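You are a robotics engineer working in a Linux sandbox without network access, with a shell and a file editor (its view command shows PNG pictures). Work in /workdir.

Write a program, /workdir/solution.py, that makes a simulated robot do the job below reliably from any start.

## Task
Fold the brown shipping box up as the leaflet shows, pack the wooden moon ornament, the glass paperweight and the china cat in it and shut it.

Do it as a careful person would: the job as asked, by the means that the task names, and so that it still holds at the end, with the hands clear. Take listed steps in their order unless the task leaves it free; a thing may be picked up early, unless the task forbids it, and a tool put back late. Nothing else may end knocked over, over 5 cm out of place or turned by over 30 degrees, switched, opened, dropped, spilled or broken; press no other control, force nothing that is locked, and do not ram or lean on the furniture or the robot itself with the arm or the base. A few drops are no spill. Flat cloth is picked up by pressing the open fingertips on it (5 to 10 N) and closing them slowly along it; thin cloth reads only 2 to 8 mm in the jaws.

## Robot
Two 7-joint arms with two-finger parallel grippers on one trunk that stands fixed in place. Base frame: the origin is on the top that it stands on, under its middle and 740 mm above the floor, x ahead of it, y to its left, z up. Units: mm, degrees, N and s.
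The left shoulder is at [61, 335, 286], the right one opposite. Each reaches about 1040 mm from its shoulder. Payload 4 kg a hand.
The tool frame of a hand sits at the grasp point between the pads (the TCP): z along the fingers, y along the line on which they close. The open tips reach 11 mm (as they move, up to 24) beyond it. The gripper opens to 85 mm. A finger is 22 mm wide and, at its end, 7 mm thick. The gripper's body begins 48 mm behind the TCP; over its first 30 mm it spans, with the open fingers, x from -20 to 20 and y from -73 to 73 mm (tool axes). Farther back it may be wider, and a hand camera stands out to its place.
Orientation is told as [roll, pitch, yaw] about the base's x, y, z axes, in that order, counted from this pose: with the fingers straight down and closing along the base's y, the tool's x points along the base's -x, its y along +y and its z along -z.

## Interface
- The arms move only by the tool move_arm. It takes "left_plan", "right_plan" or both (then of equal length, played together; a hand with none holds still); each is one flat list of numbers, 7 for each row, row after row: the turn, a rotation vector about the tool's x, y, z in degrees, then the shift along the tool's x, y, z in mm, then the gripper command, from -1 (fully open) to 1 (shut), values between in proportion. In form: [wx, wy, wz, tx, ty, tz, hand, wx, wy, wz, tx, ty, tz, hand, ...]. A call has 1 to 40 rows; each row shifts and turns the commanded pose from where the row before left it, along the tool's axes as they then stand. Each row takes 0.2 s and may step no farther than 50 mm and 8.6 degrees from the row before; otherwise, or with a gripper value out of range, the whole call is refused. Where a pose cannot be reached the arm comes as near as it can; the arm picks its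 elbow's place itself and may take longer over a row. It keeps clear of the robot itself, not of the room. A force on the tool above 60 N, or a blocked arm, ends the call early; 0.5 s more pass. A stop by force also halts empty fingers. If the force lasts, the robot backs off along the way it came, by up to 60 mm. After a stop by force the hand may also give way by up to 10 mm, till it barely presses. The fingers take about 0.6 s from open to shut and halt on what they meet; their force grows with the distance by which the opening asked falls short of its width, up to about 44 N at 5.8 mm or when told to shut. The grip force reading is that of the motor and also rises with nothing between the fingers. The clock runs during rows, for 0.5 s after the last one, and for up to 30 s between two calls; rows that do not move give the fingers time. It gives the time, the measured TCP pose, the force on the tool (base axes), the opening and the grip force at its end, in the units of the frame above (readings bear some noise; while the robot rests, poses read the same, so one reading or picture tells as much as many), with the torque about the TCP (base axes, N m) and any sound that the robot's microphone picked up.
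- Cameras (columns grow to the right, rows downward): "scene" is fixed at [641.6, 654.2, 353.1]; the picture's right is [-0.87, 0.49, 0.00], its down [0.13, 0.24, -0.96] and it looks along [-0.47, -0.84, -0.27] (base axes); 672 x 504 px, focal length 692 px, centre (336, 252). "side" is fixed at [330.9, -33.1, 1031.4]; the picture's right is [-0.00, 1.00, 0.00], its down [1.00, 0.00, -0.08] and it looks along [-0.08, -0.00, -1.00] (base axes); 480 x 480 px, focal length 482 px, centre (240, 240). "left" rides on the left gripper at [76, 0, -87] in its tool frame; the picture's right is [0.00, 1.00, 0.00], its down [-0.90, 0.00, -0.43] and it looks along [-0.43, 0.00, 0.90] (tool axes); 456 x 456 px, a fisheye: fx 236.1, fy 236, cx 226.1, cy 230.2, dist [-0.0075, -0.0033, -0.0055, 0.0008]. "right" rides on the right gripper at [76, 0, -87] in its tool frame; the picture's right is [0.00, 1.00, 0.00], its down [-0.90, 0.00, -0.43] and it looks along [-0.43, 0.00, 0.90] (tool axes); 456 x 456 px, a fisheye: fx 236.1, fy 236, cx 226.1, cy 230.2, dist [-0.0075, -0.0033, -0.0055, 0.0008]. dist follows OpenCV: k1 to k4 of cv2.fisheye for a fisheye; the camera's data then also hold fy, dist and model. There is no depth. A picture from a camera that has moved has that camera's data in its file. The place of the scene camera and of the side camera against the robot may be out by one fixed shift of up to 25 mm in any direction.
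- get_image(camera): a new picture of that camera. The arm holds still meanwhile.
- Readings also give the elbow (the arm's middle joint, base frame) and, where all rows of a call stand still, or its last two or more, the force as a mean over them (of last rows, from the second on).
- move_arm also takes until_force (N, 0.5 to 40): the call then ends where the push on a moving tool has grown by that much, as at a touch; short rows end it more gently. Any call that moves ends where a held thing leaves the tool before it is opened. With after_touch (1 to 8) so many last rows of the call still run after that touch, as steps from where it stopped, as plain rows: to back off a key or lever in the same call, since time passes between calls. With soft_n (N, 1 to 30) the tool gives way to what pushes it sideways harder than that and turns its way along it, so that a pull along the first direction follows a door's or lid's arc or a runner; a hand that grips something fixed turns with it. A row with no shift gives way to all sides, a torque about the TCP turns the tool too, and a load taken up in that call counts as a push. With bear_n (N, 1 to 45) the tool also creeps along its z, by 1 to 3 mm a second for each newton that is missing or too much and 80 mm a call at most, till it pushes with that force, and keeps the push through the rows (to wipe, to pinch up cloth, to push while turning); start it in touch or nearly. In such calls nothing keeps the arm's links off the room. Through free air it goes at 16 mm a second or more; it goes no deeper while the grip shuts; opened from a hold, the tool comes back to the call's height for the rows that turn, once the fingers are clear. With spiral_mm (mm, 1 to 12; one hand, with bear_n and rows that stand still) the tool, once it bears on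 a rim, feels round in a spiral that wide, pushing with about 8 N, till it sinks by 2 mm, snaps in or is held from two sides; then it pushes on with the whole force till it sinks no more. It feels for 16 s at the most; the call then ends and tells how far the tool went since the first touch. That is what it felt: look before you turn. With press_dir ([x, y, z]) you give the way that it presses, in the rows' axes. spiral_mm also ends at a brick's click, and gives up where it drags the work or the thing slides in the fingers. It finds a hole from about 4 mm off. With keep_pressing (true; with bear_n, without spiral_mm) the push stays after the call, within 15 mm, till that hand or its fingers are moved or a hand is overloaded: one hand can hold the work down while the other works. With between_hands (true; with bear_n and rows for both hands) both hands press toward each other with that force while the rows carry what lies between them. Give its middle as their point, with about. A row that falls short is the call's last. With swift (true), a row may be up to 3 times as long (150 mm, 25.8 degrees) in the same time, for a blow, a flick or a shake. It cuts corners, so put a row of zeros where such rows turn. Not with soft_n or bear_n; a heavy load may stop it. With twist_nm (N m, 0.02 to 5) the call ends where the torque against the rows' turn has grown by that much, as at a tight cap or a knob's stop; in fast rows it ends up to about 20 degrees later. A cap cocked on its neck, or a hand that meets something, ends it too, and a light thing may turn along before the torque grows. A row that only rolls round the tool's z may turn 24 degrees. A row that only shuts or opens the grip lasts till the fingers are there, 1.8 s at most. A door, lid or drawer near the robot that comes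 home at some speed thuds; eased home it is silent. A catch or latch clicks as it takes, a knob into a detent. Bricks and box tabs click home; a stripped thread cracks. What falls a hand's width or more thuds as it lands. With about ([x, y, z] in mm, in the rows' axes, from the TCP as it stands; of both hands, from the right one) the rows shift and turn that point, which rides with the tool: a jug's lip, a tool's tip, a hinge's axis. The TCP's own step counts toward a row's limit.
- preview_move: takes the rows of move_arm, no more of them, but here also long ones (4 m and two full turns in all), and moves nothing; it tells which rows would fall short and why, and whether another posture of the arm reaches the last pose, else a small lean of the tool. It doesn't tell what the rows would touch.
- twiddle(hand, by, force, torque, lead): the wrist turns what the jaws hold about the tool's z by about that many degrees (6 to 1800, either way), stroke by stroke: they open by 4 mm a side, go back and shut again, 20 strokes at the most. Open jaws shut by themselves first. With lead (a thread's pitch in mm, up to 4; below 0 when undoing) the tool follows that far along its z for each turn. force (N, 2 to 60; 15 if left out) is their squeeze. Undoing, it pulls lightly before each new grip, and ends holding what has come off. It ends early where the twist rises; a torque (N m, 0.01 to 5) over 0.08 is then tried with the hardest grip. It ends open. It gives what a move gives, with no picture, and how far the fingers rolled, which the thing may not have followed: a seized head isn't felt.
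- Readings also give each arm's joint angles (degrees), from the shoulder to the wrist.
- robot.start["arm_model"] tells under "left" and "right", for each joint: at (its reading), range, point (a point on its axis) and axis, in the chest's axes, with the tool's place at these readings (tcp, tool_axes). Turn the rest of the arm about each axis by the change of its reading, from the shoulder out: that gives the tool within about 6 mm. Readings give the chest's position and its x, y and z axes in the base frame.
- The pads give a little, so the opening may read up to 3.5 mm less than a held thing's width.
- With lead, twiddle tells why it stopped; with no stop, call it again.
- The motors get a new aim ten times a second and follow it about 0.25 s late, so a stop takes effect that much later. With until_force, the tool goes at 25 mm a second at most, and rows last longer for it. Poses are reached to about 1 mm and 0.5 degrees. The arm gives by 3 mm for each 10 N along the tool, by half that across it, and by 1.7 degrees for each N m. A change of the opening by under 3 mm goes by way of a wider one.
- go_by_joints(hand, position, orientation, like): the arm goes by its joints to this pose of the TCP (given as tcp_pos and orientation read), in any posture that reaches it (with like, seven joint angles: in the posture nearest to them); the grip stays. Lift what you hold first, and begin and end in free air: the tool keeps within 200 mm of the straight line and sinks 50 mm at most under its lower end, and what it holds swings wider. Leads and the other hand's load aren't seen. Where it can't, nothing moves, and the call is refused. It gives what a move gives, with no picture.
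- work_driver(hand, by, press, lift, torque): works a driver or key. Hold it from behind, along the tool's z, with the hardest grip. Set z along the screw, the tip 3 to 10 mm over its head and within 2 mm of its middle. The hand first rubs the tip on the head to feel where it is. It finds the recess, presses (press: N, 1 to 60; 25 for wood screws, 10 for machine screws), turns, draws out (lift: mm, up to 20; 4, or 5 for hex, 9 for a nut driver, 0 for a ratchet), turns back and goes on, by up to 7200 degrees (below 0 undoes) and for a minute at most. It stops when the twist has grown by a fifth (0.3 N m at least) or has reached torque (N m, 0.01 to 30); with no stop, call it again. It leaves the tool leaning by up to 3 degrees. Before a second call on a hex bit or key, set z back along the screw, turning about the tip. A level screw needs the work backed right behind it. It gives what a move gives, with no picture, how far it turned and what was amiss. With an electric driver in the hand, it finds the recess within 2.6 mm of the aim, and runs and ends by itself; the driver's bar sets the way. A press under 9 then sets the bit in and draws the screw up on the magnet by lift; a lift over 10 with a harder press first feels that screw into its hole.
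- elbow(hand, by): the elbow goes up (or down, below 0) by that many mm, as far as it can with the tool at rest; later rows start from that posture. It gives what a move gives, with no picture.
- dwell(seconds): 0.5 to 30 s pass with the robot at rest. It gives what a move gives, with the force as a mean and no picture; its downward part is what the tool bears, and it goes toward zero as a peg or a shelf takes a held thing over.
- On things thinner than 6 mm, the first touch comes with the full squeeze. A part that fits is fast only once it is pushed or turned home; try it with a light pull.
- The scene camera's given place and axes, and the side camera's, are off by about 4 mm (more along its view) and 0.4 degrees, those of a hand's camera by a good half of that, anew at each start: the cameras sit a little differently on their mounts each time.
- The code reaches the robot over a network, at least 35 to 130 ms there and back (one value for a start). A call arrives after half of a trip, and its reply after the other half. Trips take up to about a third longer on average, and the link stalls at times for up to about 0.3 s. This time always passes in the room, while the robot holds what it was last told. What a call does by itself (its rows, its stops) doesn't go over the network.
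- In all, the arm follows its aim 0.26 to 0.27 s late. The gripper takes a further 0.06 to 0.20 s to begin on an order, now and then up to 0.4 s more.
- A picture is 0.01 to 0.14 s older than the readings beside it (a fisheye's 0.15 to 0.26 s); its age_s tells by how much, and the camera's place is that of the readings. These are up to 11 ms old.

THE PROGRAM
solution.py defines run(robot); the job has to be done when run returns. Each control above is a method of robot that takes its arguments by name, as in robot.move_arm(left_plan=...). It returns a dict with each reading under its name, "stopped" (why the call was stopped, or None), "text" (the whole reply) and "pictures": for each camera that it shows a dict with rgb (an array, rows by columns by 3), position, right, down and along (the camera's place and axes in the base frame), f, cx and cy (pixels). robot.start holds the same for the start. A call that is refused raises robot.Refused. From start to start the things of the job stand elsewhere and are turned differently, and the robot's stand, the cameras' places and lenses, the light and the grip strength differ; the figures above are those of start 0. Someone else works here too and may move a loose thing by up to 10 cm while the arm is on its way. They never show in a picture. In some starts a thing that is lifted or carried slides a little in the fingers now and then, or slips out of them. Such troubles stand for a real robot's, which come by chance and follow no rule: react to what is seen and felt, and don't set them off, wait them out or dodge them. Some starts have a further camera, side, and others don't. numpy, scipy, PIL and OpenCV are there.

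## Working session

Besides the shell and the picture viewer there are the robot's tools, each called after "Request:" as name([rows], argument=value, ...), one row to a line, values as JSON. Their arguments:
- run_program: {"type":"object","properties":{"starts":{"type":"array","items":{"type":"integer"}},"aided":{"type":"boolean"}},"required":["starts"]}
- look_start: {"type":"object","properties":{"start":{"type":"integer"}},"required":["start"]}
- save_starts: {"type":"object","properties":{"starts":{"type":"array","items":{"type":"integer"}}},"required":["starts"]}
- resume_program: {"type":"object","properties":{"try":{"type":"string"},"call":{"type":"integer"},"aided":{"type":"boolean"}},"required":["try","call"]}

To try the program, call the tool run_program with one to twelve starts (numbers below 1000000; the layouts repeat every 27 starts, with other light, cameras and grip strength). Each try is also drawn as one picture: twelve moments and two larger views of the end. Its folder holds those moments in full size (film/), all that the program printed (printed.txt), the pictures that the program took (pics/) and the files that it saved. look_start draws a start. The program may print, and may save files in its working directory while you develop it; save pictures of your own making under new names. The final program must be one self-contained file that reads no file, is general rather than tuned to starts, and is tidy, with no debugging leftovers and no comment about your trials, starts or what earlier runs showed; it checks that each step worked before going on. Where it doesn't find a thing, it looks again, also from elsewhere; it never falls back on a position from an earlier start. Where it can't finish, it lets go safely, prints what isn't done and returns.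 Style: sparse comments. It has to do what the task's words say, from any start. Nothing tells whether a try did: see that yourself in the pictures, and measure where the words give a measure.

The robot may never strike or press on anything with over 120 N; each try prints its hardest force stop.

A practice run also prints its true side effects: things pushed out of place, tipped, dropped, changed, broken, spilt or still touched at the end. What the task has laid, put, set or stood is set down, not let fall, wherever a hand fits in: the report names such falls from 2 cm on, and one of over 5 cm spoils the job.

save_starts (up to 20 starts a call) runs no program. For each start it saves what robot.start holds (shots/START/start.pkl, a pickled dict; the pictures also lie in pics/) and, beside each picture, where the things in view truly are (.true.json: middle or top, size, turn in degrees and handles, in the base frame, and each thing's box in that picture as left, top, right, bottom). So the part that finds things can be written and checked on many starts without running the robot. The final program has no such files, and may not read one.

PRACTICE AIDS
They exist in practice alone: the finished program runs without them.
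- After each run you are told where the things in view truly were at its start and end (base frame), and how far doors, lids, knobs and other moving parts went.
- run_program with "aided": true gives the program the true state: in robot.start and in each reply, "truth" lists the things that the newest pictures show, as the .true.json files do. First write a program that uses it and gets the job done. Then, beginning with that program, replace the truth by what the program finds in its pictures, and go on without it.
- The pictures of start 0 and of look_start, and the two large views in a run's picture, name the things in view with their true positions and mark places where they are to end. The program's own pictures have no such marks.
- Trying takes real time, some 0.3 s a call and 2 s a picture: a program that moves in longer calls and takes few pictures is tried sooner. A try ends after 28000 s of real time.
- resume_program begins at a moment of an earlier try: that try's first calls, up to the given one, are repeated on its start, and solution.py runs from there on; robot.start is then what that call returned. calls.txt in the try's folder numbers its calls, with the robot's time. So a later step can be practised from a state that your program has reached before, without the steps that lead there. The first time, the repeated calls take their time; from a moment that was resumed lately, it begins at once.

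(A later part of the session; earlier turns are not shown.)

```bash
cd /workdir; cat runs/045_start17/log.txt | cut -c1-260; echo; cat runs/041_start17/log.txt | cut -c1-260
```

```text
#3 530s  box [263, -58, 2] 1.0  RS=91 LS=89 LBE=86 FW=89 WT=89 IW=90 BW=49 LID=32 FL=96 RW=35 LW=35
#6 538s fold box [263, -58, 2] 1.0  RS=91 LS=89 RBE=88 LBE=86 FW=89 WT=89 IW=90 BW=49 LID=32 FL=96 RW=35 LW=35 | r [138.2 123.4 126.1] F[ 0.1  0.2 -0.1] | l [-139.8  125.5  125.2] F[ 0.2 -0.2 -0.2]
   s,d 92 -2
#7 539s fold box [263, -58, 2] 1.0  RS=91 LS=89 RBE=88 LBE=86 FW=89 WT=89 IW=90 BW=48 LID=31 FL=96 RW=44 LW=44 | r [131.1 117.7 127. ] F[ 1.  -0.3  0. ] | l [-131.8  119.   126.5] F[-0.8  0.2  0.3]
   s,d 92 6
#8 540s fold box [263, -58, 2] 1.0  RS=91 LS=89 RBE=88 LBE=86 FW=89 WT=89 IW=90 BW=48 LID=31 FL=96 RW=61 LW=60 | r [123.1 111.4 127.8] F[ 1.3 -0.1  0. ] | l [-123.5  113.6  127.6] F[-1.4 -0.1  0.2]
   s,d 92 13
#9 541s fold box [263, -58, 2] 1.0  RS=91 LS=89 RBE=88 LBE=86 FW=89 WT=89 IW=90 BW=48 LID=31 FL=96 RW=76 LW=76 | r [114.4 109.  128.5] F[ 1.9 -0.3  0. ] | l [-114.6  110.8  128.1] F[-2.2  0.2  1. ]
   s,d 92 16
#10 542s fold box [263, -58, 2] 1.0  RS=91 LS=89 RBE=88 LBE=86 FW=89 WT=89 IW=90 BW=47 LID=32 FL=96 RW=88 LW=88 | r [108.3 107.2 128.6] F[ 5.5 -0.6  0.1] | l [-106.6  109.9  127.7] F[-5.8  0.3  1.2]
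   s,d 92 18
#11 544s roll box [264, -58, 2] 1.0  RS=91 LS=89 RBE=88 LBE=86 FW=89 WT=89 IW=90 BW=48 LID=32 FL=96 RW=90 LW=88 | r [107.5 106.4 127.2] F[ 5.8 -0.3  0.9] | l [-105.9  108.3  126.3] F[-5.1  0.1  0.5]
   s,d 91 16
half 96.00357042378243 91.79642957621756
#12 545s squeeze box [264, -58, 2] 1.0  RS=91 LS=89 RBE=88 LBE=86 FW=89 WT=89 IW=90 BW=48 LID=32 FL=96 RW=90 LW=89 | r [107.4 106.6 127.1] F[ 6.5 -0.8  0.9] | l [-105.5  108.2  126.2] F[-6.5  0.8  0.6]
   s,d 91 16
half 95.74541387880058 91.35101569741698
#13 546s squeeze box [264, -58, 2] 1.0  RS=91 LS=89 RBE=88 LBE=86 FW=89 WT=89 IW=90 BW=48 LID=32 FL=96 RW=94 LW=90 | r [106.2 106.  127.1] F[6.8 0.2 0.6] | l [-105.2  107.6  126.4] F[-7.   0.6  0.5]
   s,d 91 16
#15 548s close box [264, -59, 2] 1.0  RS=91 LS=89 LFE=90 RBE=88 LBE=87 FW=89 WT=89 IW=90 BW=58 LID=36 FL=96 RW=95 LW=92 | r [105.2  76.9 129.3] F[ 5.5 -0.1 -0.4] | l [-105.5   77.6  127.4] F[-5.9  0.4  0.1]
   s,d 91 17
#16 550s close box [264, -59, 2] 1.0  RS=91 LS=89 LFE=90 RBE=88 LBE=88 FW=89 WT=89 IW=90 BW=67 LID=42 FL=96 RW=94 LW=91 | r [105.9  46.1 123.4] F[ 5.9 -0.5  0.7] | l [-105.3   47.4  121.8] F[-5.1 -0.3  0.4]
   s,d 91 19
#17 551s close box [264, -59, 2] 1.0  RS=91 LS=89 LFE=90 RBE=89 LBE=88 FW=89 WT=89 IW=90 BW=76 LID=47 FL=96 RW=95 LW=94 | r [105.8  20.6 112. ] F[ 5.9 -0.2  1.2] | l [-104.2   21.5  110.8] F[-5.9 -0.1  0.1]
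   s,d 92 20
#18 553s close box [264, -60, 2] 1.0  RS=91 LS=89 LFE=90 RBE=89 LBE=89 FW=89 WT=89 IW=90 BW=76 LID=52 FL=96 RW=96 LW=94 | r [105.   -3.1  94.2] F[5.7 0.  1.2] | l [-104.4   -1.8   93.1] F[-5.5 -0.  -0.1]
   s,d 93 40
#19 554s down box [264, -60, 2] 1.0  RS=91 LS=89 LFE=90 RBE=89 LBE=89 FW=89 WT=89 IW=90 BW=76 LID=57 FL=96 RW=97 LW=95 | r [105.2  -8.1  85.7] F[5.  0.1 1.1] | l [-104.3   -7.    85.2] F[-5.6 -0.7  0.7]
   s,d 93 42
#20 556s down box [264, -59, 2] 1.0  RS=91 LS=89 LFE=90 RBE=89 LBE=89 FW=89 WT=89 IW=90 BW=76 LID=62 FL=96 RW=97 LW=94 | r [104.8 -12.1  76. ] F[ 5.3 -0.4  0.5] | l [-104.4  -11.    75.6] F[-4.6 -0.2  0.5]
   s,d 94 43
#21 557s down box [263, -59, 2] 1.0  RS=91 LS=89 LFE=90 RBE=89 LBE=89 FW=89 WT=89 IW=90 BW=76 LID=68 FL=96 RW=98 LW=95 | r [104.4 -14.7  66.3] F[ 5.8 -0.2  0.6] | l [-104.4  -13.6   65.6] F[-5.  -0.5  0.8]
   s,d 94 43
#22 558s down box [263, -59, 2] 1.0  RS=91 LS=89 LFE=90 RBE=89 LBE=89 FW=89 WT=89 IW=90 BW=76 LID=76 FL=96 RW=98 LW=95 | r [104.3 -16.4  54. ] F[ 4.7 -0.4  0.4] | l [-104.4  -15.3   54. ] F[-5.1 -0.5  1.2]
   s,d 95 42
#24 560s let go box [263, -59, 2] 1.0  RS=91 LS=89 LFE=90 RBE=89 LBE=89 FW=89 WT=89 IW=90 BW=76 LID=76 FL=96 RW=89 LW=87 | r [124.8 -16.4  53.2] F[ 0.6 -0.2  0.2] | l [-125.9  -15.4   52.4] F[ 0.1  0.1 -0.3]
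   s,d 94 42
#25 566s  box [263, -59, 2] 1.0  RS=91 LS=89 LFE=90 RBE=89 LBE=89 FW=89 WT=89 IW=90 BW=76 LID=76 FL=96 RW=89 LW=87
#30 575s press 80 box [263, -59, 2] 1.0  RS=91 LS=89 LFE=90 RBE=89 LBE=89 FW=89 WT=89 IW=90 BW=88 LID=78 FL=96 RW=88 LW=87 | r [  0.4 -39.7  81.2] F[-0.   0.1  0.3]
#31 576s press 70 box [263, -59, 2] 1.0  RS=91 LS=89 LFE=90 RBE=90 LBE=89 FW=89 WT=89 IW=90 BW=89 LID=81 FL=96 RW=88 LW=87 | r [  0.4 -39.8  70.6] F[0.3 0.  0.8]
#32 577s press 60 box [263, -59, 2] 1.0  RS=91 LS=89 LFE=90 RBE=90 LBE=89 FW=89 WT=89 IW=90 BW=90 LID=84 FL=96 RW=88 LW=87 | r [  0.4 -40.1  61.3] F[-0.  -0.1  0.7]
#33 579s press 54 box [263, -59, 2] 1.0  RS=91 LS=89 LFE=90 RBE=90 LBE=89 FW=89 WT=89 IW=90 BW=90 LID=87 FL=96 RW=88 LW=87 | r [  0.7 -39.7  55. ] F[ 0.1 -0.6  1.8]
#34 580s press 49 box [263, -59, 2] 1.0  RS=91 LS=89 LFE=90 RBE=90 LBE=89 FW=89 WT=89 IW=90 BW=90 LID=89 FL=96 RW=88 LW=87 | r [  0.2 -39.2  50. ] F[ 0.3 -0.3  1.1]
#35 581s press 46 box [263, -59, 2] 1.0  RS=91 LS=89 LFE=90 RBE=90 LBE=89 FW=89 WT=89 IW=90 BW=90 LID=90 FL=96 RW=88 LW=87 | r [  0.1 -39.5  47.4] F[0.3 0.  2.6]
#36 582s press 43 box [263, -59, 2] 1.0  RS=91 LS=89 LFE=90 RBE=90 LBE=89 FW=89 WT=89 IW=90 BW=90 LID=91 FL=96 RW=88 LW=88 | r [  0.2 -39.4  44.5] F[ 0.6 -0.4  2.9]
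#39 588s  box [263, -59, 2] 1.0  RS=91 LS=89 LFE=90 RBE=90 LBE=90 FW=89 WT=89 IW=90 BW=90 LID=92 FL=96 RW=88 LW=88
#40 609s  box [263, -59, 2] 1.0  RS=91 LS=89 LFE=90 RBE=90 LBE=90 FW=89 WT=89 IW=90 BW=90 LID=92 FL=96 RW=88 LW=88

#3 503s  box [263, -58, 2] 1.0  RS=91 LS=89 RBE=88 FW=89 WT=89 IW=90 BW=49 LID=32 FL=96 RW=35 LW=35
glass paperweight {'centre': [361, 586, 16], 'yaw': 0} gap 47.4 47.4 [-0.3 -0.  -0.7]
#12 525s set box [263, -58, 2] 1.0  RS=91 LS=89 RBE=88 LBE=86 FW=89 WT=89 IW=90 BW=49 LID=32 FL=96 RW=35 LW=35 | l [-2.5  0.4 26.1] F[-0.  -0.2  0.3]
[-6.   0.1 19. ]
RESYNC 16 right 112.0 4.0 [ 33.4  53.8 -66.1  56.   49.7 107.6 -85.4] ['right hand out of reach, approached as far as the arm can: row 13 (row 13: the arm would meet the other arm; short by 17.0 mm and 4.0 degrees)']
RESYNC 17 left 210.5 15.0 [ 92.9  25.5  44.2  95.8 -19.1  66.4 -44.7] ['left hand out of reach, approached as far as the arm can: row 1 (row 1: the arm would meet the other arm; short by 37.0 mm and 0.0 degrees)']
#18 540s touch box [242, -62, 2] -2.0  RS=91 LS=89 RBE=88 LBE=86 FW=89 WT=89 IW=90 BW=40 LID=28 FL=96 RW=44 LW=34 | r [122.9 111.5 135.6] F[ 0.2 -0.   0. ] | l [-123.3  111.9  135.6] F[-0.2 -0.3  0.2]
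#19 542s push box [242, -62, 2] -2.0  RS=91 LS=89 RBE=88 LBE=86 FW=89 WT=89 IW=90 BW=40 LID=28 FL=96 RW=44 LW=34 | r [124.9  59.1 134.9] F[-0.1 -0.2 -0.1] | l [-123.3   59.1  134.7] F[-0.  -0.2 -0.2]
#20 544s push box [242, -62, 2] -2.0  RS=91 LS=89 RBE=88 LBE=86 FW=89 WT=89 IW=90 BW=40 LID=28 FL=96 RW=44 LW=34 | r [124.5  33.9 126.4] F[ 0.1 -0.  -0. ] | l [-123.5   35.1  126.3] F[-0.2 -0.  -0.2]
#21 545s fold box [242, -62, 2] -2.0  RS=91 LS=89 RBE=88 LBE=86 FW=89 WT=89 IW=90 BW=40 LID=28 FL=96 RW=44 LW=34 | r [119.1  24.7 120.6] F[-0.2 -0.1 -0.4] | l [-117.7   25.5  120.4] F[-0.1 -0.3  0.1]
#22 546s fold box [242, -62, 2] -2.0  RS=91 LS=89 RBE=88 LBE=86 FW=89 WT=89 IW=90 BW=40 LID=28 FL=96 RW=44 LW=34 | r [112.5  16.9 115.9] F[-0.4 -0.1 -0.5] | l [-111.1   18.1  116.4] F[ 0.  -0.3  0.1]
#23 547s fold box [242, -62, 2] -2.0  RS=91 LS=89 RBE=88 LBE=86 FW=89 WT=89 IW=90 BW=40 LID=28 FL=96 RW=44 LW=34 | r [105.2   9.8 112.2] F[ 0.2 -0.1  0.1] | l [-104.1   11.6  110.9] F[ 0.1 -0.4  0.1]
#24 548s squeeze box [242, -62, 2] -2.0  RS=91 LS=89 RBE=88 LBE=86 FW=89 WT=89 IW=90 BW=40 LID=28 FL=96 RW=44 LW=34 | r [102.9   6.8 110. ] F[ 0.2 -0.1 -0.1] | l [-101.4    8.6  108.4] F[ 0.  -0.5 -0. ]
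#26 550s down box [242, -62, 2] -2.0  RS=91 LS=89 RBE=88 LBE=86 FW=89 WT=89 IW=90 BW=40 LID=28 FL=96 RW=44 LW=34 | r [103.9 -11.1  93.4] F[-0.  -0.  -0.1] | l [-102.3   -8.4   92.6] F[-0.1 -0.2 -0.1]
#27 551s down box [242, -62, 2] -2.0  RS=91 LS=89 RBE=88 LBE=86 FW=89 WT=89 IW=90 BW=40 LID=28 FL=96 RW=44 LW=34 | r [103.9 -15.6  83. ] F[-0.1  0.1 -0.3] | l [-102.   -13.4   83.3] F[ 0.2  0.1 -0. ]
#28 553s down box [242, -62, 2] -2.0  RS=91 LS=89 RBE=88 LBE=86 FW=89 WT=89 IW=90 BW=40 LID=28 FL=96 RW=44 LW=34 | r [103.4 -19.6  73.9] F[ 0.1 -0.2 -0.2] | l [-102.4  -16.2   73.4] F[-0.1 -0.  -0.1]
#29 554s down box [242, -62, 2] -2.0  RS=91 LS=89 RBE=88 LBE=86 FW=89 WT=89 IW=90 BW=40 LID=28 FL=96 RW=44 LW=34 | r [103.3 -21.   62.9] F[-0.2  0.1  0.1] | l [-102.3  -18.7   62.6] F[ 0.2  0.4 -0.3]
#30 555s down box [242, -62, 2] -2.0  RS=91 LS=89 RBE=88 LBE=86 FW=89 WT=89 IW=90 BW=40 LID=28 FL=96 RW=44 LW=34 | r [102.6 -21.7  53. ] F[ 0.   0.1 -0.2] | l [-102.5  -19.9   52.3] F[ 0.2 -0.2  0.1]
#32 557s let go box [242, -62, 2] -2.0  RS=91 LS=89 RBE=88 LBE=86 FW=89 WT=89 IW=90 BW=40 LID=28 FL=96 RW=44 LW=34 | r [127.4 -22.1  52.9] F[ 0.5 -0.  -0. ] | l [-126.1  -20.8   51.9] F[-0.3 -0.1 -0.2]
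#33 563s  box [242, -62, 2] -2.0  RS=91 LS=89 RBE=88 LBE=86 FW=89 WT=89 IW=90 BW=40 LID=28 FL=96 RW=44 LW=34
#38 573s press 80 box [242, -62, 2] -2.0  RS=91 LS=89 RBE=88 LBE=86 FW=89 WT=89 IW=90 BW=40 LID=28 FL=96 RW=44 LW=34 | r [ -1.4 -39.9  80.4] F[ 0.4 -0.1 -0.6]
#39 574s press 70 box [242, -62, 2] -2.0  RS=91 LS=89 RBE=88 LBE=86 FW=89 WT=89 IW=90 BW=40 LID=28 FL=96 RW=44 LW=34 | r [ -1.1 -39.5  70.9] F[ 0.1 -0.2 -0.4]
#40 575s press 60 box [242, -62, 2] -2.0  RS=91 LS=89 RBE=88 LBE=86 FW=89 WT=89 IW=90 BW=40 LID=28 FL=96 RW=44 LW=34 | r [ -0.1 -38.9  61.1] F[-0.   0.3 -0.8]
#41 576s press 54 box [242, -62, 2] -2.0  RS=91 LS=89 RBE=88 LBE=86 FW=89 WT=89 IW=90 BW=40 LID=28 FL=96 RW=44 LW=34 | r [ -0.5 -37.9  54.8] F[-0.1 -0.6 -0.1]
#42 578s press 49 box [242, -62, 2] -2.0  RS=91 LS=89 RBE=88 LBE=86 FW=89 WT=89 IW=90 BW=40 LID=28 FL=96 RW=44 LW=34 | r [ -0.8 -39.2  49.9] F[-0.1  0.  -0.3]
#43 579s press 46 box [242, -62, 2] -2.0  RS=91 LS=89 RBE=88 LBE=86 FW=89 WT=89 IW=90 BW=40 LID=28 FL=96 RW=44 LW=34 | r [ -0.6 -39.1  47.2] F[ 0.4  0.1 -0. ]
#44 580s press 43 box [242, -62, 2] -2.0  RS=91 LS=89 RBE=88 LBE=86 FW=89 WT=89 IW=90 BW=40 LID=28 FL=96 RW=44 LW=34 | r [  0.1 -39.7  43.8] F[ 0.1 -0.2 -0.2]
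#47 586s  box [242, -62, 2] -2.0  RS=91 LS=89 RBE=88 LBE=86 FW=89 WT=89 IW=90 BW=40 LID=28 FL=96 RW=44 LW=34
#48 607s  box [242, -62, 2] -2.0  RS=91 LS=89 RBE=88 LBE=86 FW=89 WT=89 IW=90 BW=40 LID=28 FL=96 RW=44 LW=34
```

```bash
cd /workdir; for r in 026 032 040; do echo == $r; cut -c1-220 runs/${r}_start17/log.txt; done; python3 dev/layouts.py
```

```text
== 026
#0 30s  box [255, -52, 2] -1.0  
#9 53s in box [254, -52, 1] 0.0  RS=2 | r [142.6   1.4   1.1] F[19.6 -1.6  0.9] | l [-51.8  -1.    6. ] F[-5.1  7.9 42.4]
#10 55s arc box [253, -52, 1] 0.0  RS=26 | r [138.    1.6  19.2] F[18.7 -1.1  3.2] | l [-52.1  -1.2   5.8] F[-6.   7.9 42.4]
#11 57s arc box [253, -52, 1] 0.0  RS=46 | r [129.1   1.4  32.4] F[10.5 -0.3  4.2] | l [-52.2  -1.3   5.8] F[-5.9  8.  42.4]
#12 59s up box [253, -52, 1] 0.0  RS=93 | r [97.2  0.8 30.4] F[4.6 0.1 1.5] | l [-52.2  -1.4   5.8] F[-6.4  7.8 42.5]
#13 61s over box [253, -52, 1] 0.0  RS=145 RFE=-22 RBE=-22 | r [70.5  1.  21.2] F[15.1 -4.9 14.2] | l [-52.3  -1.4   5.8] F[-5.6  7.4 42.6]
#14 68s dwell 6 box [253, -53, 1] 0.0  RS=157 RFE=-65 RBE=-65 | r [65.8  1.9 17.4] F[ 9.4 -1.6  7.2]
#15 69s rel box [253, -53, 1] 0.0  RS=91 RFE=-32 RBE=-32 | r [118.6  -1.   38.8] F[ 0.3 -0.2  0.3] | l [-52.4  -1.7   5.8] F[-6.1  7.9 42.4]
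#17 72s  box [253, -52, 2] 0.0  RS=91 RFE=-32 RBE=-32
#23 83s in box [259, -51, 1] 0.0  RS=91 RFE=-32 RBE=-32 | l [-138.6    0.     0. ] F[-17.4   1.1   6. ] | r [52.7  0.6  5.6] F[-0.6 -4.9 41.1]
#24 84s more box [261, -50, 1] 0.0  RS=91 RFE=-32 RBE=-32 | l [-136.    0.    0.] F[-19.6  -0.1   6.2] | r [55.1  1.2  5.5] F[ 3.2 -4.2 39.5]
#25 86s arc box [262, -50, 1] 0.0  RS=91 LS=19 RFE=-32 RBE=-32 | l [-132.2    1.3   14.3] F[-16.    0.7  -0.2] | r [56.1  1.6  5.7] F[ 3.5 -3.9 42.1]
#26 88s arc box [262, -50, 1] 0.0  RS=91 LS=41 RFE=-32 RBE=-32 | l [-124.1    1.4   29.3] F[-12.    0.9   4.2] | r [56.3  1.7  5.6] F[ 3.7 -4.  41.6]
#27 90s up box [262, -50, 1] 0.0  RS=91 LS=90 RFE=-32 RBE=-32 | l [-90.8  -0.3  29. ] F[-4.7  0.2  0.9] | r [56.4  1.7  5.6] F[ 3.5 -4.  41.4]
#28 92s over box [262, -50, 1] 0.0  RS=91 LS=143 RFE=-32 LFE=-17 RBE=-32 LBE=-17 | l [-66.9   0.2  19.8] F[-12.2   3.9  13.1] | r [56.4  1.7  5.6] F[ 3.9 -3.9 41.2]
#29 98s dwell 6 box [263, -50, 1] 0.0  RS=91 LS=146 RFE=-32 LFE=-28 RBE=-32 LBE=-28 | l [-75.5  -2.   18.7] F[-9.9  2.8  9. ]
#30 100s rel box [263, -50, 1] 0.0  RS=91 LS=86 RFE=-32 LFE=-12 RBE=-32 LBE=-12 | l [-119.9    0.5   38.3] F[-0.5 -0.2 -0.1] | r [56.5  1.9  5.6] F[ 3.9 -3.6 41.1]
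#32 103s  box [260, -50, 2] 0.0  RS=91 LS=86 RFE=-32 LFE=-12 RBE=-32 LBE=-12
#39 124s over box [260, -50, 2] 0.0  RS=85 LS=86 RFE=160 LFE=-12 RBE=-32 LBE=-12 | r [ 71.1 -41.1  10.4] F[-0.6  0.   0.1]
#41 130s rel box [260, -50, 2] 0.0  RS=85 LS=86 RFE=92 LFE=-12 RBE=-32 LBE=-12 | r [ 63.  -93.1  10.7] F[ 0.4 -0.  -0.2]
#45 138s over box [260, -50, 2] 0.0  RS=85 LS=80 RFE=92 LFE=-12 RBE=-32 LBE=154 | r [-72.1  46.1  10.5] F[ 0.8 -0.  -0. ]
#47 144s rel box [260, -50, 2] 0.0  RS=85 LS=80 RFE=92 LFE=-12 RBE=-32 LBE=88 | r [-64.7  97.9   9.7] F[-0.5  0.2  0.1]
#55 162s over box [260, -50, 2] 0.0  RS=88 LS=80 RFE=92 LFE=-12 RBE=153 LBE=88 | l [69.3 44.8  8.8] F[-0.6  0.3  0.1]
#57 167s rel box [260, -50, 2] 0.0  RS=87 LS=80 RFE=92 LFE=-12 RBE=88 LBE=88 | l [62.8 90.3  9.6] F[-0.1 -0.1  0.1]
#61 177s over box [260, -50, 2] 0.0  RS=87 LS=82 RFE=92 LFE=156 RBE=88 LBE=88 | l [-71.2 -44.    8.6] F[-0.1 -0.4  0.3]
#63 182s rel box [260, -50, 2] 0.0  RS=87 LS=81 RFE=92 LFE=90 RBE=88 LBE=88 | l [-63.8 -96.4   8.2] F[-0.2 -0.  -0.3]
#65 186s  box [260, -50, 2] 0.0  RS=87 LS=81 RFE=92 LFE=90 RBE=88 LBE=88
#75 206s touch box [260, -51, 1] 0.0  RS=87 LS=81 RFE=92 LFE=90 RBE=88 LBE=88 | r [  84.6 -171.3    0.4] F[ 0.3 -0.3 -1.2]
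#76 207s lift box [260, -50, 1] 0.0  RS=87 LS=81 RFE=92 LFE=90 RBE=88 LBE=88 FW=8 WT=5 IW=4 | r [  85.2 -169.4   20.4] F[-0.7 -5.6  0.1]
#77 208s roll box [260, -50, 1] 0.0  RS=87 LS=81 RFE=92 LFE=90 RBE=88 LBE=88 FW=8 WT=5 IW=4 | r [  85.9 -168.7   20.3] F[-0.4 -6.1  0.5]
#78 210s yaw box [260, -50, 1] 0.0  RS=87 LS=81 RFE=92 LFE=90 RBE=88 LBE=88 FW=7 WT=5 IW=4 | r [  85.8 -168.8   20.1] F[-0.2 -5.9  0.1]
#79 211s yaw box [260, -50, 1] 0.0  RS=87 LS=81 RFE=92 LFE=90 RBE=88 LBE=88 FW=7 WT=5 IW=4 | r [  -5.3 -168.9   13.8] F[ 1.3 -7.7  0.6]
#80 213s up box [260, -50, 1] 0.0  RS=87 LS=81 RFE=92 LFE=90 RBE=88 LBE=88 FW=15 WT=13 IW=12 | r [  -5.9 -159.8   35.9] F[-1.  -8.1  2.1]
#81 215s up box [260, -50, 1] 0.0  RS=87 LS=81 RFE=92 LFE=90 RBE=88 LBE=88 FW=56 WT=10 IW=10 | r [  -2.6 -116.1   69.1] F[-0.5 -2.4  1.6]
#82 216s up box [260, -50, 2] 0.0  RS=86 LS=81 RFE=132 LFE=104 RBE=88 LBE=88 FW=92 WT=13 IW=7 | r [ -2.5 -67.9  69.5] F[ 0.3 -8.3  2. ]
RESYNC 84 right 4.0 3.7 [ 51.6  27.2  39.7 136.3 -36.   31.1 -72. ] []
#84 222s rel box [261, -50, 1] 1.0  RS=85 LS=81 RFE=92 LFE=90 RBE=88 LBE=88 FW=50 WT=1 IW=1 | r [  -4.1 -166.2   61.2] F[-0.  -0.7 -0.1]
#87 227s up box [261, -50, 1] 1.0  RS=85 LS=81 RFE=94 LFE=92 RBE=88 LBE=88 FW=91 WT=8 IW=6 | r [ 21.6 -91.4  81.6] F[ 0.5 -2.5  0.2]
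#88 229s over box [261, -50, 1] 1.0  RS=84 LS=82 RFE=120 LFE=106 RBE=88 LBE=88 FW=92 WT=48 IW=40 | r [ 22.3 -52.7  51.6] F[-0.5 -7.2 15.3]
#89 230s flat box [261, -50, 1] 1.0  RS=84 LS=83 RFE=115 LFE=106 RBE=88 LBE=88 FW=92 WT=48 IW=44 | r [ 22.5 -41.   49.4] F[-0.5 -8.5 21.3]
#90 232s down 30 box [261, -50, 1] 1.0  RS=85 LS=84 RFE=113 LFE=105 RBE=88 LBE=88 FW=92 WT=44 IW=56 | r [ 22.4 -41.7  46.1] F[-3.7 -4.6 46.2]
STOP 91 stopped in row 4 (right hand): the force on the tool passed its limit at 63 N (the readings are from after the stop); the commanded pose is now the measured one
#91 233s down 60 box [261, -50, 2] 1.0  RS=91 LS=86 RFE=92 LFE=89 RBE=88 LBE=88 FW=79 WT=46 IW=65 | r [ 23.2 -41.5  45.5] F[0.1 0.5 1.7]
#92 234s down 80 box [259, -67, 2] -1.0  RS=91 LS=86 RFE=90 LFE=89 RBE=88 LBE=88 FW=53 WT=25 IW=50 | r [ 20.8 -66.5  12.3] F[ 0.1 -0.1 -0. ]
#93 235s down 90 box [259, -67, 2] -1.0  RS=91 LS=86 RFE=90 LFE=89 RBE=88 LBE=88 FW=53 WT=25 IW=50 | r [ 20.5 -71.7  12.3] F[ 0.1 -0.4 -0. ]
#94 237s push 6 box [259, -67, 2] -1.0  RS=91 LS=86 RFE=90 LFE=89 RBE=88 LBE=88 FW=53 WT=25 IW=50 | r [ 20.4 -74.6  12.1] F[-0.1  0.  -0.1]
#95 238s push 9 box [259, -67, 2] -1.0  RS=91 LS=86 RFE=90 LFE=89 RBE=88 LBE=88 FW=53 WT=25 IW=50 | r [ 19.8 -78.2  11.9] F[-0.  -0.1 -0. ]
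time_s: 237.8
left_tcp_pos: [260.5, 15.1, 28.9]
left_orientation: [0.4, -17.8, -90.1]
left_contact_force: [0.3, -0.1, 3.0]
left_mean force: [0.35, -0.34, 2.8]
left_ft_torque: [0.02, 0.02, 0.02]
left_finger_gap: 0.0
left_gripper_force: 22.8
left_joint angles: [29.7, 37.6, -24.2, 134.2, -43.7, -4.1, -
#96 239s rel box [259, -67, 2] -1.0  RS=91 LS=86 RFE=90 LFE=89 RBE=88 LBE=88 FW=53 WT=25 IW=50 | r [ 19.8 -56.4  15.6] F[-0.1  0.3 -0.1]
#98 242s  box [259, -67, 2] -1.0  RS=91 LS=86 RFE=90 LFE=89 RBE=88 LBE=88 FW=53 WT=25 IW=50
== 032
#0 185s  box [258, -52, 2] 0.0  RS=86 LS=82 RFE=93 LFE=90 RBE=88 LBE=86
#11 206s lift box [259, -52, 1] 0.0  RS=86 LS=82 RFE=93 LFE=90 RBE=88 LBE=86 FW=8 WT=5 IW=4 | r [  88.2 -168.8   19.8] F[-0.8 -6.2  0.5]
#12 207s roll box [259, -52, 1] 0.0  RS=86 LS=82 RFE=93 LFE=90 RBE=88 LBE=86 FW=7 WT=5 IW=5 | r [  88.  -168.4   19.8] F[-1.  -5.6 -0.3]
#13 208s yaw box [259, -52, 1] 0.0  RS=86 LS=82 RFE=93 LFE=90 RBE=88 LBE=86 FW=7 WT=6 IW=5 | r [  88.  -168.5   20.1] F[ 1.  -9.   0.6]
#14 210s yaw box [259, -52, 1] 0.0  RS=86 LS=82 RFE=93 LFE=90 RBE=88 LBE=86 FW=6 WT=6 IW=5 | r [  -3.8 -169.    13.2] F[ 1.4 -9.   0.8]
#15 211s up box [259, -52, 1] 0.0  RS=86 LS=82 RFE=93 LFE=90 RBE=88 LBE=86 FW=14 WT=14 IW=13 | r [  -4.3 -159.    36.5] F[-1.4 -7.8  2.6]
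#16 213s up box [259, -52, 1] 0.0  RS=86 LS=82 RFE=93 LFE=90 RBE=88 LBE=86 FW=57 WT=10 IW=8 | r [  -0.9 -115.6   68.8] F[-0.1 -2.2  1.7]
RESYNC 17 right 3.5 3.8 [ 69.3  31.2  45.7 128.  -38.3  39.5 -85.4] []
#17 215s up box [259, -52, 1] 0.0  RS=86 LS=82 RFE=93 LFE=90 RBE=88 LBE=86 FW=89 WT=5 IW=3 | r [ -0.6 -76.2  69.4] F[-0.2 -1.9  0.8]
#19 220s rel box [259, -52, 1] 0.0  RS=86 LS=82 RFE=93 LFE=90 RBE=88 LBE=86 FW=48 WT=2 IW=1 | r [  -3.9 -167.1   55.7] F[ 0.  -0.6  0.1]
#22 225s up box [259, -52, 1] 0.0  RS=86 LS=81 RFE=117 LFE=100 RBE=88 LBE=86 FW=92 WT=28 IW=13 | r [  0.5 -69.4  80.6] F[ 0.5 -3.8  0.9]
#23 227s over box [259, -52, 1] 0.0  RS=86 LS=81 RFE=114 LFE=99 RBE=88 LBE=86 FW=92 WT=52 IW=12 | r [  0.8 -34.9  69.7] F[-0.1 -1.2  2.9]
#24 228s back box [259, -52, 1] 0.0  RS=86 LS=81 RFE=95 LFE=98 RBE=88 LBE=86 FW=91 WT=53 IW=12 | r [  1.  -35.4  69.3] F[0.6 0.8 4.1]
#25 229s back box [259, -52, 1] 0.0  RS=86 LS=82 RFE=93 LFE=91 RBE=88 LBE=86 FW=84 WT=60 IW=12 | r [  0.9 -39.9  68.5] F[1.1 1.6 4.2]
#26 230s flat box [259, -52, 1] 0.0  RS=86 LS=85 RFE=93 LFE=89 RBE=88 LBE=86 FW=82 WT=72 IW=12 | r [  0.9 -38.7  60.1] F[0.3 1.4 3.7]
#27 232s flat box [259, -52, 1] 0.0  RS=87 LS=87 RFE=93 LFE=89 RBE=88 LBE=86 FW=81 WT=83 IW=13 | r [  1.1 -38.4  51.6] F[-0.3  1.5  3.4]
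#28 233s down 30 box [259, -52, 1] 0.0  RS=91 LS=90 RFE=92 LFE=89 RBE=88 LBE=86 FW=84 WT=86 IW=35 | r [  1.1 -39.   32.2] F[1.3 4.  4.6]
#29 235s down 60 box [259, -53, 1] 0.0  RS=91 LS=90 RFE=90 LFE=89 RBE=88 LBE=86 FW=87 WT=82 IW=68 | r [  0.9 -50.8  16.5] F[1.1 4.5 1. ]
#30 236s down 90 box [260, -55, 1] 0.0  RS=91 LS=90 RFE=90 LFE=90 RBE=88 LBE=86 FW=88 WT=87 IW=76 | r [  1.6 -61.3  13.3] F[-0.2 16.   6.3]
TEXT 31 ['taken']
TEXT 32 ['taken']
#33 238s push 8 box [260, -57, 1] 0.0  RS=91 LS=90 RFE=90 LFE=90 RBE=88 LBE=86 FW=88 WT=85 IW=79 | r [  2.  -64.3  14. ] F[-1.  20.2  7.1] | l [ 1.7 62.2  2. ] F[-3.2 -3.1 41. ]
#34 239s push 13 box [261, -58, 1] 0.0  RS=91 LS=90 RFE=90 LFE=90 RBE=88 LBE=86 FW=88 WT=80 IW=86 | r [  2.2 -67.4  13.7] F[-0.1 22.5  7.8] | l [ 2.2 60.7  2.4] F[-3.  -5.2 40.1]
#35 240s push 18 box [261, -60, 1] 0.0  RS=91 LS=90 RFE=90 LFE=90 RBE=88 LBE=86 FW=89 WT=74 IW=97 | r [  2.3 -72.4  14. ] F[-0.3 24.4  7.6] | l [ 2.6 58.9  2.2] F[-3.2 -8.2 39.8]
#36 242s push 23 box [261, -62, 1] 0.0  RS=91 LS=90 RFE=90 LFE=90 RBE=88 LBE=86 FW=90 WT=73 IW=107 | r [  2.5 -78.9  13.7] F[ 0.1 21.3  7.5] | l [ 2.8 57.7  2.3] F[ -3.3 -10.5  40.5]
4, 21.3, 7.46]
right_ft_torque: [0.32, -0.02, -0.06]
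right_finger_gap: 0.1
right_gripper_force: 23.2
right_joint angles: [82.6, 38.7, 40.8, 128.5, -32.8, 32.3, -107.0]
right_elbow: [99.5, -67.4, 613.3]
right joints allow a turn about the tool's z of: [110.0, -360.0]
chest position: [0.0, 0.0, 285.8]
chest axes: [[1.0, 0.0, 0.0004], [0.0, 1.0, 0.0], [-0.0004, 0.0, 1.0]]
head pan, tilt: [33.0, 63.6]
#37 243s rel box [261, -61, 1] 0.0  RS=91 LS=90 RFE=90 LFE=90 RBE=88 LBE=86 FW=90 WT=76 IW=103
#38 244s  box [261, -61, 1] 0.0  RS=91 LS=90 RFE=90 LFE=90 RBE=88 LBE=86 FW=90 WT=76 IW=103
TEXT 40 ['heard: click, click']
#40 247s top box [261, -61, 1] 0.0  RS=91 LS=89 RFE=90 LFE=90 RBE=88 LBE=86 FW=89 WT=81 IW=98 | r [ -0.5 -73.3  49.6] F[-0.2 -0.7  0.3]
#41 248s top box [261, -61, 1] 0.0  RS=91 LS=89 RFE=90 LFE=90 RBE=88 LBE=86 FW=89 WT=81 IW=98 | r [  0.5 -72.6  49. ] F[-1.   2.   6.7]
#42 249s top box [261, -61, 1] 0.0  RS=91 LS=89 RFE=90 LFE=90 RBE=88 LBE=86 FW=90 WT=84 IW=95 | r [  0.6 -71.5  48.1] F[-1.8  0.  16. ]
#43 250s top box [261, -61, 1] 0.0  RS=91 LS=89 RFE=90 LFE=90 RBE=88 LBE=86 FW=90 WT=86 IW=93 | r [  0.6 -71.2  47.8] F[-2.4 -0.1 23.5]
#44 252s top box [261, -61, 1] 0.0  RS=91 LS=89 RFE=90 LFE=90 RBE=88 LBE=86 FW=91 WT=89 IW=90 | r [  0.7 -71.5  47.5] F[-3.4 -0.8 29.9]
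#45 253s  box [261, -61, 1] 0.0  RS=91 LS=89 RFE=90 LFE=90 RBE=88 LBE=86 FW=89 WT=89 IW=90
#46 254s  box [261, -58, 2] 0.0  RS=91 LS=89 RFE=90 LFE=90 RBE=88 LBE=86 FW=89 WT=89 IW=90
== 040
#0 254s  box [259, -56, 2] 0.0  RS=91 LS=89 RBE=88 LBE=86 FW=89 WT=89 IW=90
#9 276s in box [254, -54, 2] -1.0  RS=91 LS=89 RBE=88 LBE=86 FW=89 WT=89 IW=90 RW=2 | l [33.4 -0.7  1.7] F[18.5  3.5  0.2] | r [-133.4   -0.4    5.8] F[ -6.3 -11.4  42.8]
#10 277s more box [252, -54, 2] -1.0  RS=91 LS=89 RBE=88 LBE=86 FW=89 WT=89 IW=90 RW=2 | l [32.5 -0.6  1.3] F[19.8  1.9  1.3] | r [-134.4    0.2    5.7] F[ -7.  -10.8  42.2]
#11 279s arc box [252, -54, 2] -1.0  RS=91 LS=89 RBE=88 LBE=86 FW=89 WT=89 IW=90 RW=24 | l [29.2 -0.7 15.4] F[20.4  2.9  2.8] | r [-134.6    0.5    5.7] F[ -7.7 -10.8  42.3]
#12 281s arc box [252, -54, 2] -1.0  RS=91 LS=89 RBE=88 LBE=86 FW=89 WT=89 IW=90 RW=45 | l [22.1 -0.6 26. ] F[11.5  2.   3.8] | r [-134.6    0.5    5.7] F[ -7.3 -11.   42.1]
#13 283s up box [252, -53, 2] -1.0  RS=91 LS=89 RBE=88 LBE=86 FW=89 WT=89 IW=90 RW=92 | l [-4.1 -0.3 25. ] F[ 5.4 -0.2  1.7] | r [-134.6    0.5    5.7] F[ -7.8 -11.   42.4]
#14 284s over box [252, -53, 2] -1.0  RS=91 LS=89 RBE=88 LBE=86 FW=89 WT=89 IW=90 RW=85 | l [ 0.2 -0.3 23.3] F[ 2.  -0.2 -0.2] | r [-134.6    0.6    5.7] F[ -7.6 -10.6  42.5]
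#15 286s dwell 1 box [252, -53, 2] -1.0  RS=91 LS=89 RBE=88 LBE=86 FW=89 WT=89 IW=90 RW=85 | l [ 0.2 -0.3 23.3] F[ 2.3  0.7 -0.7]
#16 288s rel box [252, -53, 2] -1.0  RS=91 LS=89 RBE=88 LBE=86 FW=89 WT=89 IW=90 RW=46 | l [40.5 -0.4 23.1] F[-0.   0.  -0.1] | r [-134.6    0.7    5.7] F[ -7.3 -10.5  42.4]
#18 290s  box [252, -54, 2] -1.0  RS=91 LS=89 RBE=88 LBE=86 FW=89 WT=89 IW=90 RW=46
#24 301s in box [256, -54, 2] -1.0  RS=91 LS=89 RBE=88 LBE=86 FW=89 WT=89 IW=90 RW=46 | r [32.9 -0.1  0.1] F[17.5  0.1  5.1] | l [-132.9    1.1    5.7] F[ 1.3 -2.7 41. ]
#25 302s more box [258, -54, 2] -1.0  RS=91 LS=89 RBE=88 LBE=86 FW=89 WT=89 IW=90 RW=46 | r [31.1 -0.   0.4] F[17.7  0.2  3.5] | l [-134.8    1.     5.3] F[-1.6 -2.6 40.1]
#26 304s more box [260, -55, 2] -1.0  RS=91 LS=89 RBE=88 LBE=86 FW=89 WT=89 IW=90 RW=46 | r [28.9  0.4  0.2] F[19.9  0.2  3.5] | l [-137.     1.7    5.3] F[-4.1 -2.7 39.3]
#27 306s arc box [260, -55, 2] -1.0  RS=91 LS=89 RBE=88 LBE=86 FW=89 WT=89 IW=90 RW=46 LW=21 | r [26.4  0.6 12.7] F[19.  -0.1  1.2] | l [-137.2    1.8    5.2] F[-5.2 -3.4 41.9]
#28 308s arc box [260, -55, 2] -1.0  RS=91 LS=89 RBE=88 LBE=86 FW=89 WT=89 IW=90 RW=46 LW=44 | r [19.4  0.6 25.3] F[11.9  2.   4.3] | l [-137.3    1.8    5.2] F[-5.2 -3.5 41.4]
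#29 310s up box [260, -55, 2] -1.0  RS=91 LS=89 RBE=88 LBE=86 FW=89 WT=89 IW=90 RW=46 LW=92 | r [-7.6 -0.2 25.2] F[ 5.  -0.4  1. ] | l [-137.3    1.8    5.2] F[-5.2 -3.5 41.6]
#30 311s over box [260, -55, 2] -1.0  RS=91 LS=89 RBE=88 LBE=86 FW=89 WT=89 IW=90 RW=46 LW=79 | r [ 0.5  0.1 24.7] F[ 2.4 -0.8 -1.1] | l [-137.3    1.8    5.2] F[-5.3 -3.3 41.5]
#31 312s dwell 1 box [260, -55, 2] -1.0  RS=91 LS=89 RBE=88 LBE=86 FW=89 WT=89 IW=90 RW=46 LW=79 | r [ 0.5  0.1 24.7] F[ 2.3 -0.8 -1. ]
#32 314s rel box [260, -55, 2] -1.0  RS=91 LS=89 RBE=88 LBE=86 FW=89 WT=89 IW=90 RW=46 LW=46 | r [39.7 -0.8 25. ] F[ 0.1 -0.2 -0.2] | l [-137.2    1.9    5.2] F[-5.3 -3.2 41.9]
#34 317s  box [258, -55, 2] -1.0  RS=91 LS=89 RBE=88 LBE=86 FW=89 WT=89 IW=90 RW=46 LW=46
#41 337s in box [261, -57, 2] 0.0  RS=91 LS=89 RBE=88 LBE=86 FW=89 WT=89 IW=90 RW=46 LW=46 | l [35.7  2.4  0. ] F[29.5 -3.6  6.6] | r [-115.1   -2.     5.6] F[-12.    5.8  43.3]
#42 340s arc box [262, -59, 2] 1.0  RS=91 LS=89 RBE=88 LBE=86 FW=89 WT=89 IW=90 FL=20 RW=46 LW=46 | l [32.3  4.  12.6] F[27.7 -0.5  4. ] | r [-115.9   -2.1    5.8] F[-12.9   5.5  43.6]
#43 341s arc box [262, -59, 2] 1.0  RS=91 LS=89 RBE=88 LBE=86 FW=89 WT=89 IW=90 FL=42 RW=46 LW=46 | l [25.5  3.6 24.6] F[16.5  1.3  8.2] | r [-115.9   -2.1    5.8] F[-13.3   5.7  43.6]
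#44 343s up box [262, -59, 2] 1.0  RS=91 LS=89 RBE=88 LBE=86 FW=89 WT=89 IW=90 FL=93 RW=46 LW=46 | l [-2.2  0.2 24.8] F[ 5.  -0.8  1.2] | r [-115.9   -2.2    5.8] F[-12.9   5.8  43.9]
#45 346s over box [262, -59, 2] 1.0  RS=91 LS=89 RBE=88 LBE=86 FW=89 WT=89 IW=90 FL=172 RW=46 LW=46 | l [-43.8  -0.3   7.8] F[-1.3  0.6  3.5] | r [-115.8   -2.2    5.8] F[-13.1   5.7  43.7]
#46 352s dwell 6 box [263, -58, 2] 1.0  RS=91 LS=89 RBE=88 LBE=86 FW=89 WT=89 IW=90 FL=172 RW=46 LW=45 | l [-43.5  -0.4   7.8] F[-1.1  0.8  3.7]
#47 354s rel box [263, -58, 2] 1.0  RS=91 LS=89 RBE=88 LBE=86 FW=89 WT=89 IW=90 FL=102 RW=46 LW=45 | l [21.6  0.5 32.4] F[ 0.4  0.1 -0.3] | r [-115.3   -2.4    5.9] F[-12.1   5.5  43.5]
#49 357s  box [262, -59, 2] 1.0  RS=91 LS=89 RBE=88 LBE=86 FW=89 WT=89 IW=90 FL=102 RW=46 LW=45
#57 372s pinch 2.9 box [262, -59, 2] 1.0  RS=91 LS=89 RBE=88 LBE=86 FW=89 WT=89 IW=90 FL=97 RW=46 LW=45 | l [ 44.7 262.5  21. ] F[-0.8 -2.1 -0.1]
#58 375s lift box [263, -58, 3] 1.0 1 RS=91 LS=89 RBE=88 LBE=86 FW=89 WT=89 IW=90 BW=27 LID=10 FL=92 RW=46 LW=45 | l [ 44.4 219.2 126.5] F[-1.5 -5.6 -4.7]
#60 380s lower box [263, -57, 2] 1.0  RS=91 LS=89 RBE=88 LBE=86 FW=89 WT=89 IW=90 BW=14 LID=2 FL=95 RW=46 LW=45 | l [ 44.2 252.2  71.3] F[-1.1 -3.1 -1.5]
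#62 383s free box [263, -57, 2] 1.0  RS=91 LS=89 RBE=88 LBE=86 FW=89 WT=89 IW=90 BW=8 LID=-1 FL=95 RW=46 LW=45
#64 389s up box [263, -57, 2] 1.0  RS=91 LS=89 RBE=88 LBE=86 FW=89 WT=89 IW=90 BW=27 LID=14 FL=95 RW=46 LW=45 | l [ 43.4 226.7 109.3] F[-0.2  4.7  3.2] | r [-20.5 -18.2   7.3] F[-0.3  0.9 24.8]
#65 392s up box [263, -57, 2] 1.0  RS=91 LS=89 RBE=89 LBE=89 FW=89 WT=89 IW=90 BW=86 LID=11 FL=95 RW=46 LW=45 | l [ 44.6  67.8 176.4] F[-0.   0.6  0. ] | r [-20.5 -18.2   7.3] F[-0.4  0.4 25.2]
#66 397s  box [263, -57, 2] 1.0  RS=91 LS=89 RBE=89 LBE=89 FW=89 WT=89 IW=90 BW=87 LID=10 FL=95 RW=46 LW=45
#67 400s rel box [263, -57, 2] 1.0  RS=91 LS=89 RBE=88 LBE=86 FW=89 WT=89 IW=90 BW=41 FL=95 RW=46 LW=45 | l [ 44.1 240.2  87.1] F[ 0.2  0.3 -0.3] | r [-20.5 -18.3   7.3] F[-0.5  0.6 24.6]
#69 403s  box [263, -58, 2] 1.0  RS=91 LS=89 RBE=88 LBE=86 FW=89 WT=89 IW=90 BW=41 FL=95 RW=46 LW=45
china cat {'name': 'china cat', 'centre': [261.0, 494.0, 14.0], 'size': [55.0, 40.0, 27.0], 'yaw': 14.0, 'tilt': 0, 'foot_top_z': [0.0, 28.0]} gap 39.1 39.1 [-0.4 -0.1  0.5]
#79 423s set box [263, -58, 2] 1.0  RS=91 LS=89 RBE=88 LBE=86 FW=89 WT=89 IW=90 BW=41 FL=95 RW=46 LW=45 | l [55.   4.1 28.9] F[-0.4  0.8 -0.1]
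[53.1  4.1 17. ]
wooden moon ornament {'name': 'wooden moon ornament', 'centre': [158.0, 597.0, 14.0], 'size': [48.0, 48.0, 28.0], 'yaw': -8.0, 'tilt': 0, 'foot_top_z': [0.0, 28.0]} gap 48.1 48.1 [ 0.  -0.1  0.1]
#89 447s set box [263, -58, 2] 1.0  RS=91 LS=89 RBE=88 LBE=86 FW=89 WT=89 IW=90 BW=41 FL=95 RW=46 LW=45 | l [-58.1   0.1  24.7] F[-0.3  0.4  0.7]
[-59.   0.  17.]
glass paperweight {'name': 'glass paperweight', 'centre': [352.0, 532.0, 16.0], 'size': [48.0, 48.0, 31.0], 'yaw': -74.0, 'tilt': 0, 'foot_top_z': [0.0, 31.0]} gap 0.1 0.1 [-0.2  0.2  0.5]
RESYNC 97 left 6.0 0.3 [ 75.8  37.7  19.3 106.4 -18.4  38.9 -47. ] []
#99 473s set box [263, -58, 2] 1.0  RS=91 LS=89 RBE=88 LBE=86 FW=89 WT=89 IW=90 BW=41 FL=95 RW=46 LW=45 | l [-5.6  3.7 26.9] F[-0.8  0.4  0.7]
[109.2 642.2  16. ]
#102 476s  box [263, -59, 2] 1.0  RS=91 LS=89 RBE=88 LBE=86 FW=89 WT=89 IW=90 BW=40 FL=95 RW=46 LW=45
#107 487s up box [263, -58, 2] 1.0  RS=91 LS=89 RBE=89 LBE=86 FW=91 WT=88 IW=90 BW=76 LID=5 FL=95 RW=46 LW=45 | l [ 19.9 109.9 170. ] F[-0.  -0.4 -0.2] | r [ 30.2 -71.1  48.1] F[-0.6 -1.8 19.8]
#108 490s shut box [263, -58, 2] 1.0  RS=91 LS=89 RBE=90 LBE=86 FW=91 WT=88 IW=90 BW=91 LID=40 FL=95 RW=46 LW=45 | l [ 18.9   1.4 135.3] F[0.5 0.8 0.2] | r [ 30.2 -71.1  48.1] F[-0.6 -2.  19.6]
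#109 491s more box [263, -58, 2] 1.0  RS=91 LS=89 RBE=90 LBE=86 FW=91 WT=88 IW=90 BW=91 LID=49 FL=95 RW=46 LW=45 | l [ 19.6 -10.2 123.9] F[-0.7  0.2  0.7] | r [ 30.2 -71.1  48.1] F[-0.8 -1.8 19.7]
#110 492s more box [263, -58, 2] 1.0  RS=91 LS=89 RBE=90 LBE=86 FW=91 WT=88 IW=90 BW=91 LID=54 FL=95 RW=41 LW=39 | l [ 19.7 -16.9 114.9] F[0.8 0.8 2.1] | r [ 30.2 -71.1  48.1] F[-0.7 -1.8 20.1]
#111 493s more box [263, -58, 2] 1.0  RS=91 LS=89 RBE=93 LBE=86 FW=91 WT=88 IW=90 BW=91 LID=59 FL=95 RW=32 LW=30 | l [ 18.9 -23.3 106.6] F[0.9 1.9 1.8] | r [ 30.2 -71.1  48.1] F[-1.1 -1.9 19.7]
#113 502s rel box [263, -58, 2] 1.0  RS=91 LS=89 RBE=88 LBE=86 FW=90 WT=88 IW=90 BW=49 LID=32 FL=95 RW=35 LW=35 | l [ 18.8 173.  150.3] F[0.2 0.5 0. ] | r [ 30.3 -71.   48.1] F[-0.7 -1.5 19.5]
#115 504s  box [263, -58, 2] 1.0  RS=91 LS=89 RBE=88 LBE=86 FW=89 WT=88 IW=91 BW=48 LID=32 FL=95 RW=35 LW=35
```

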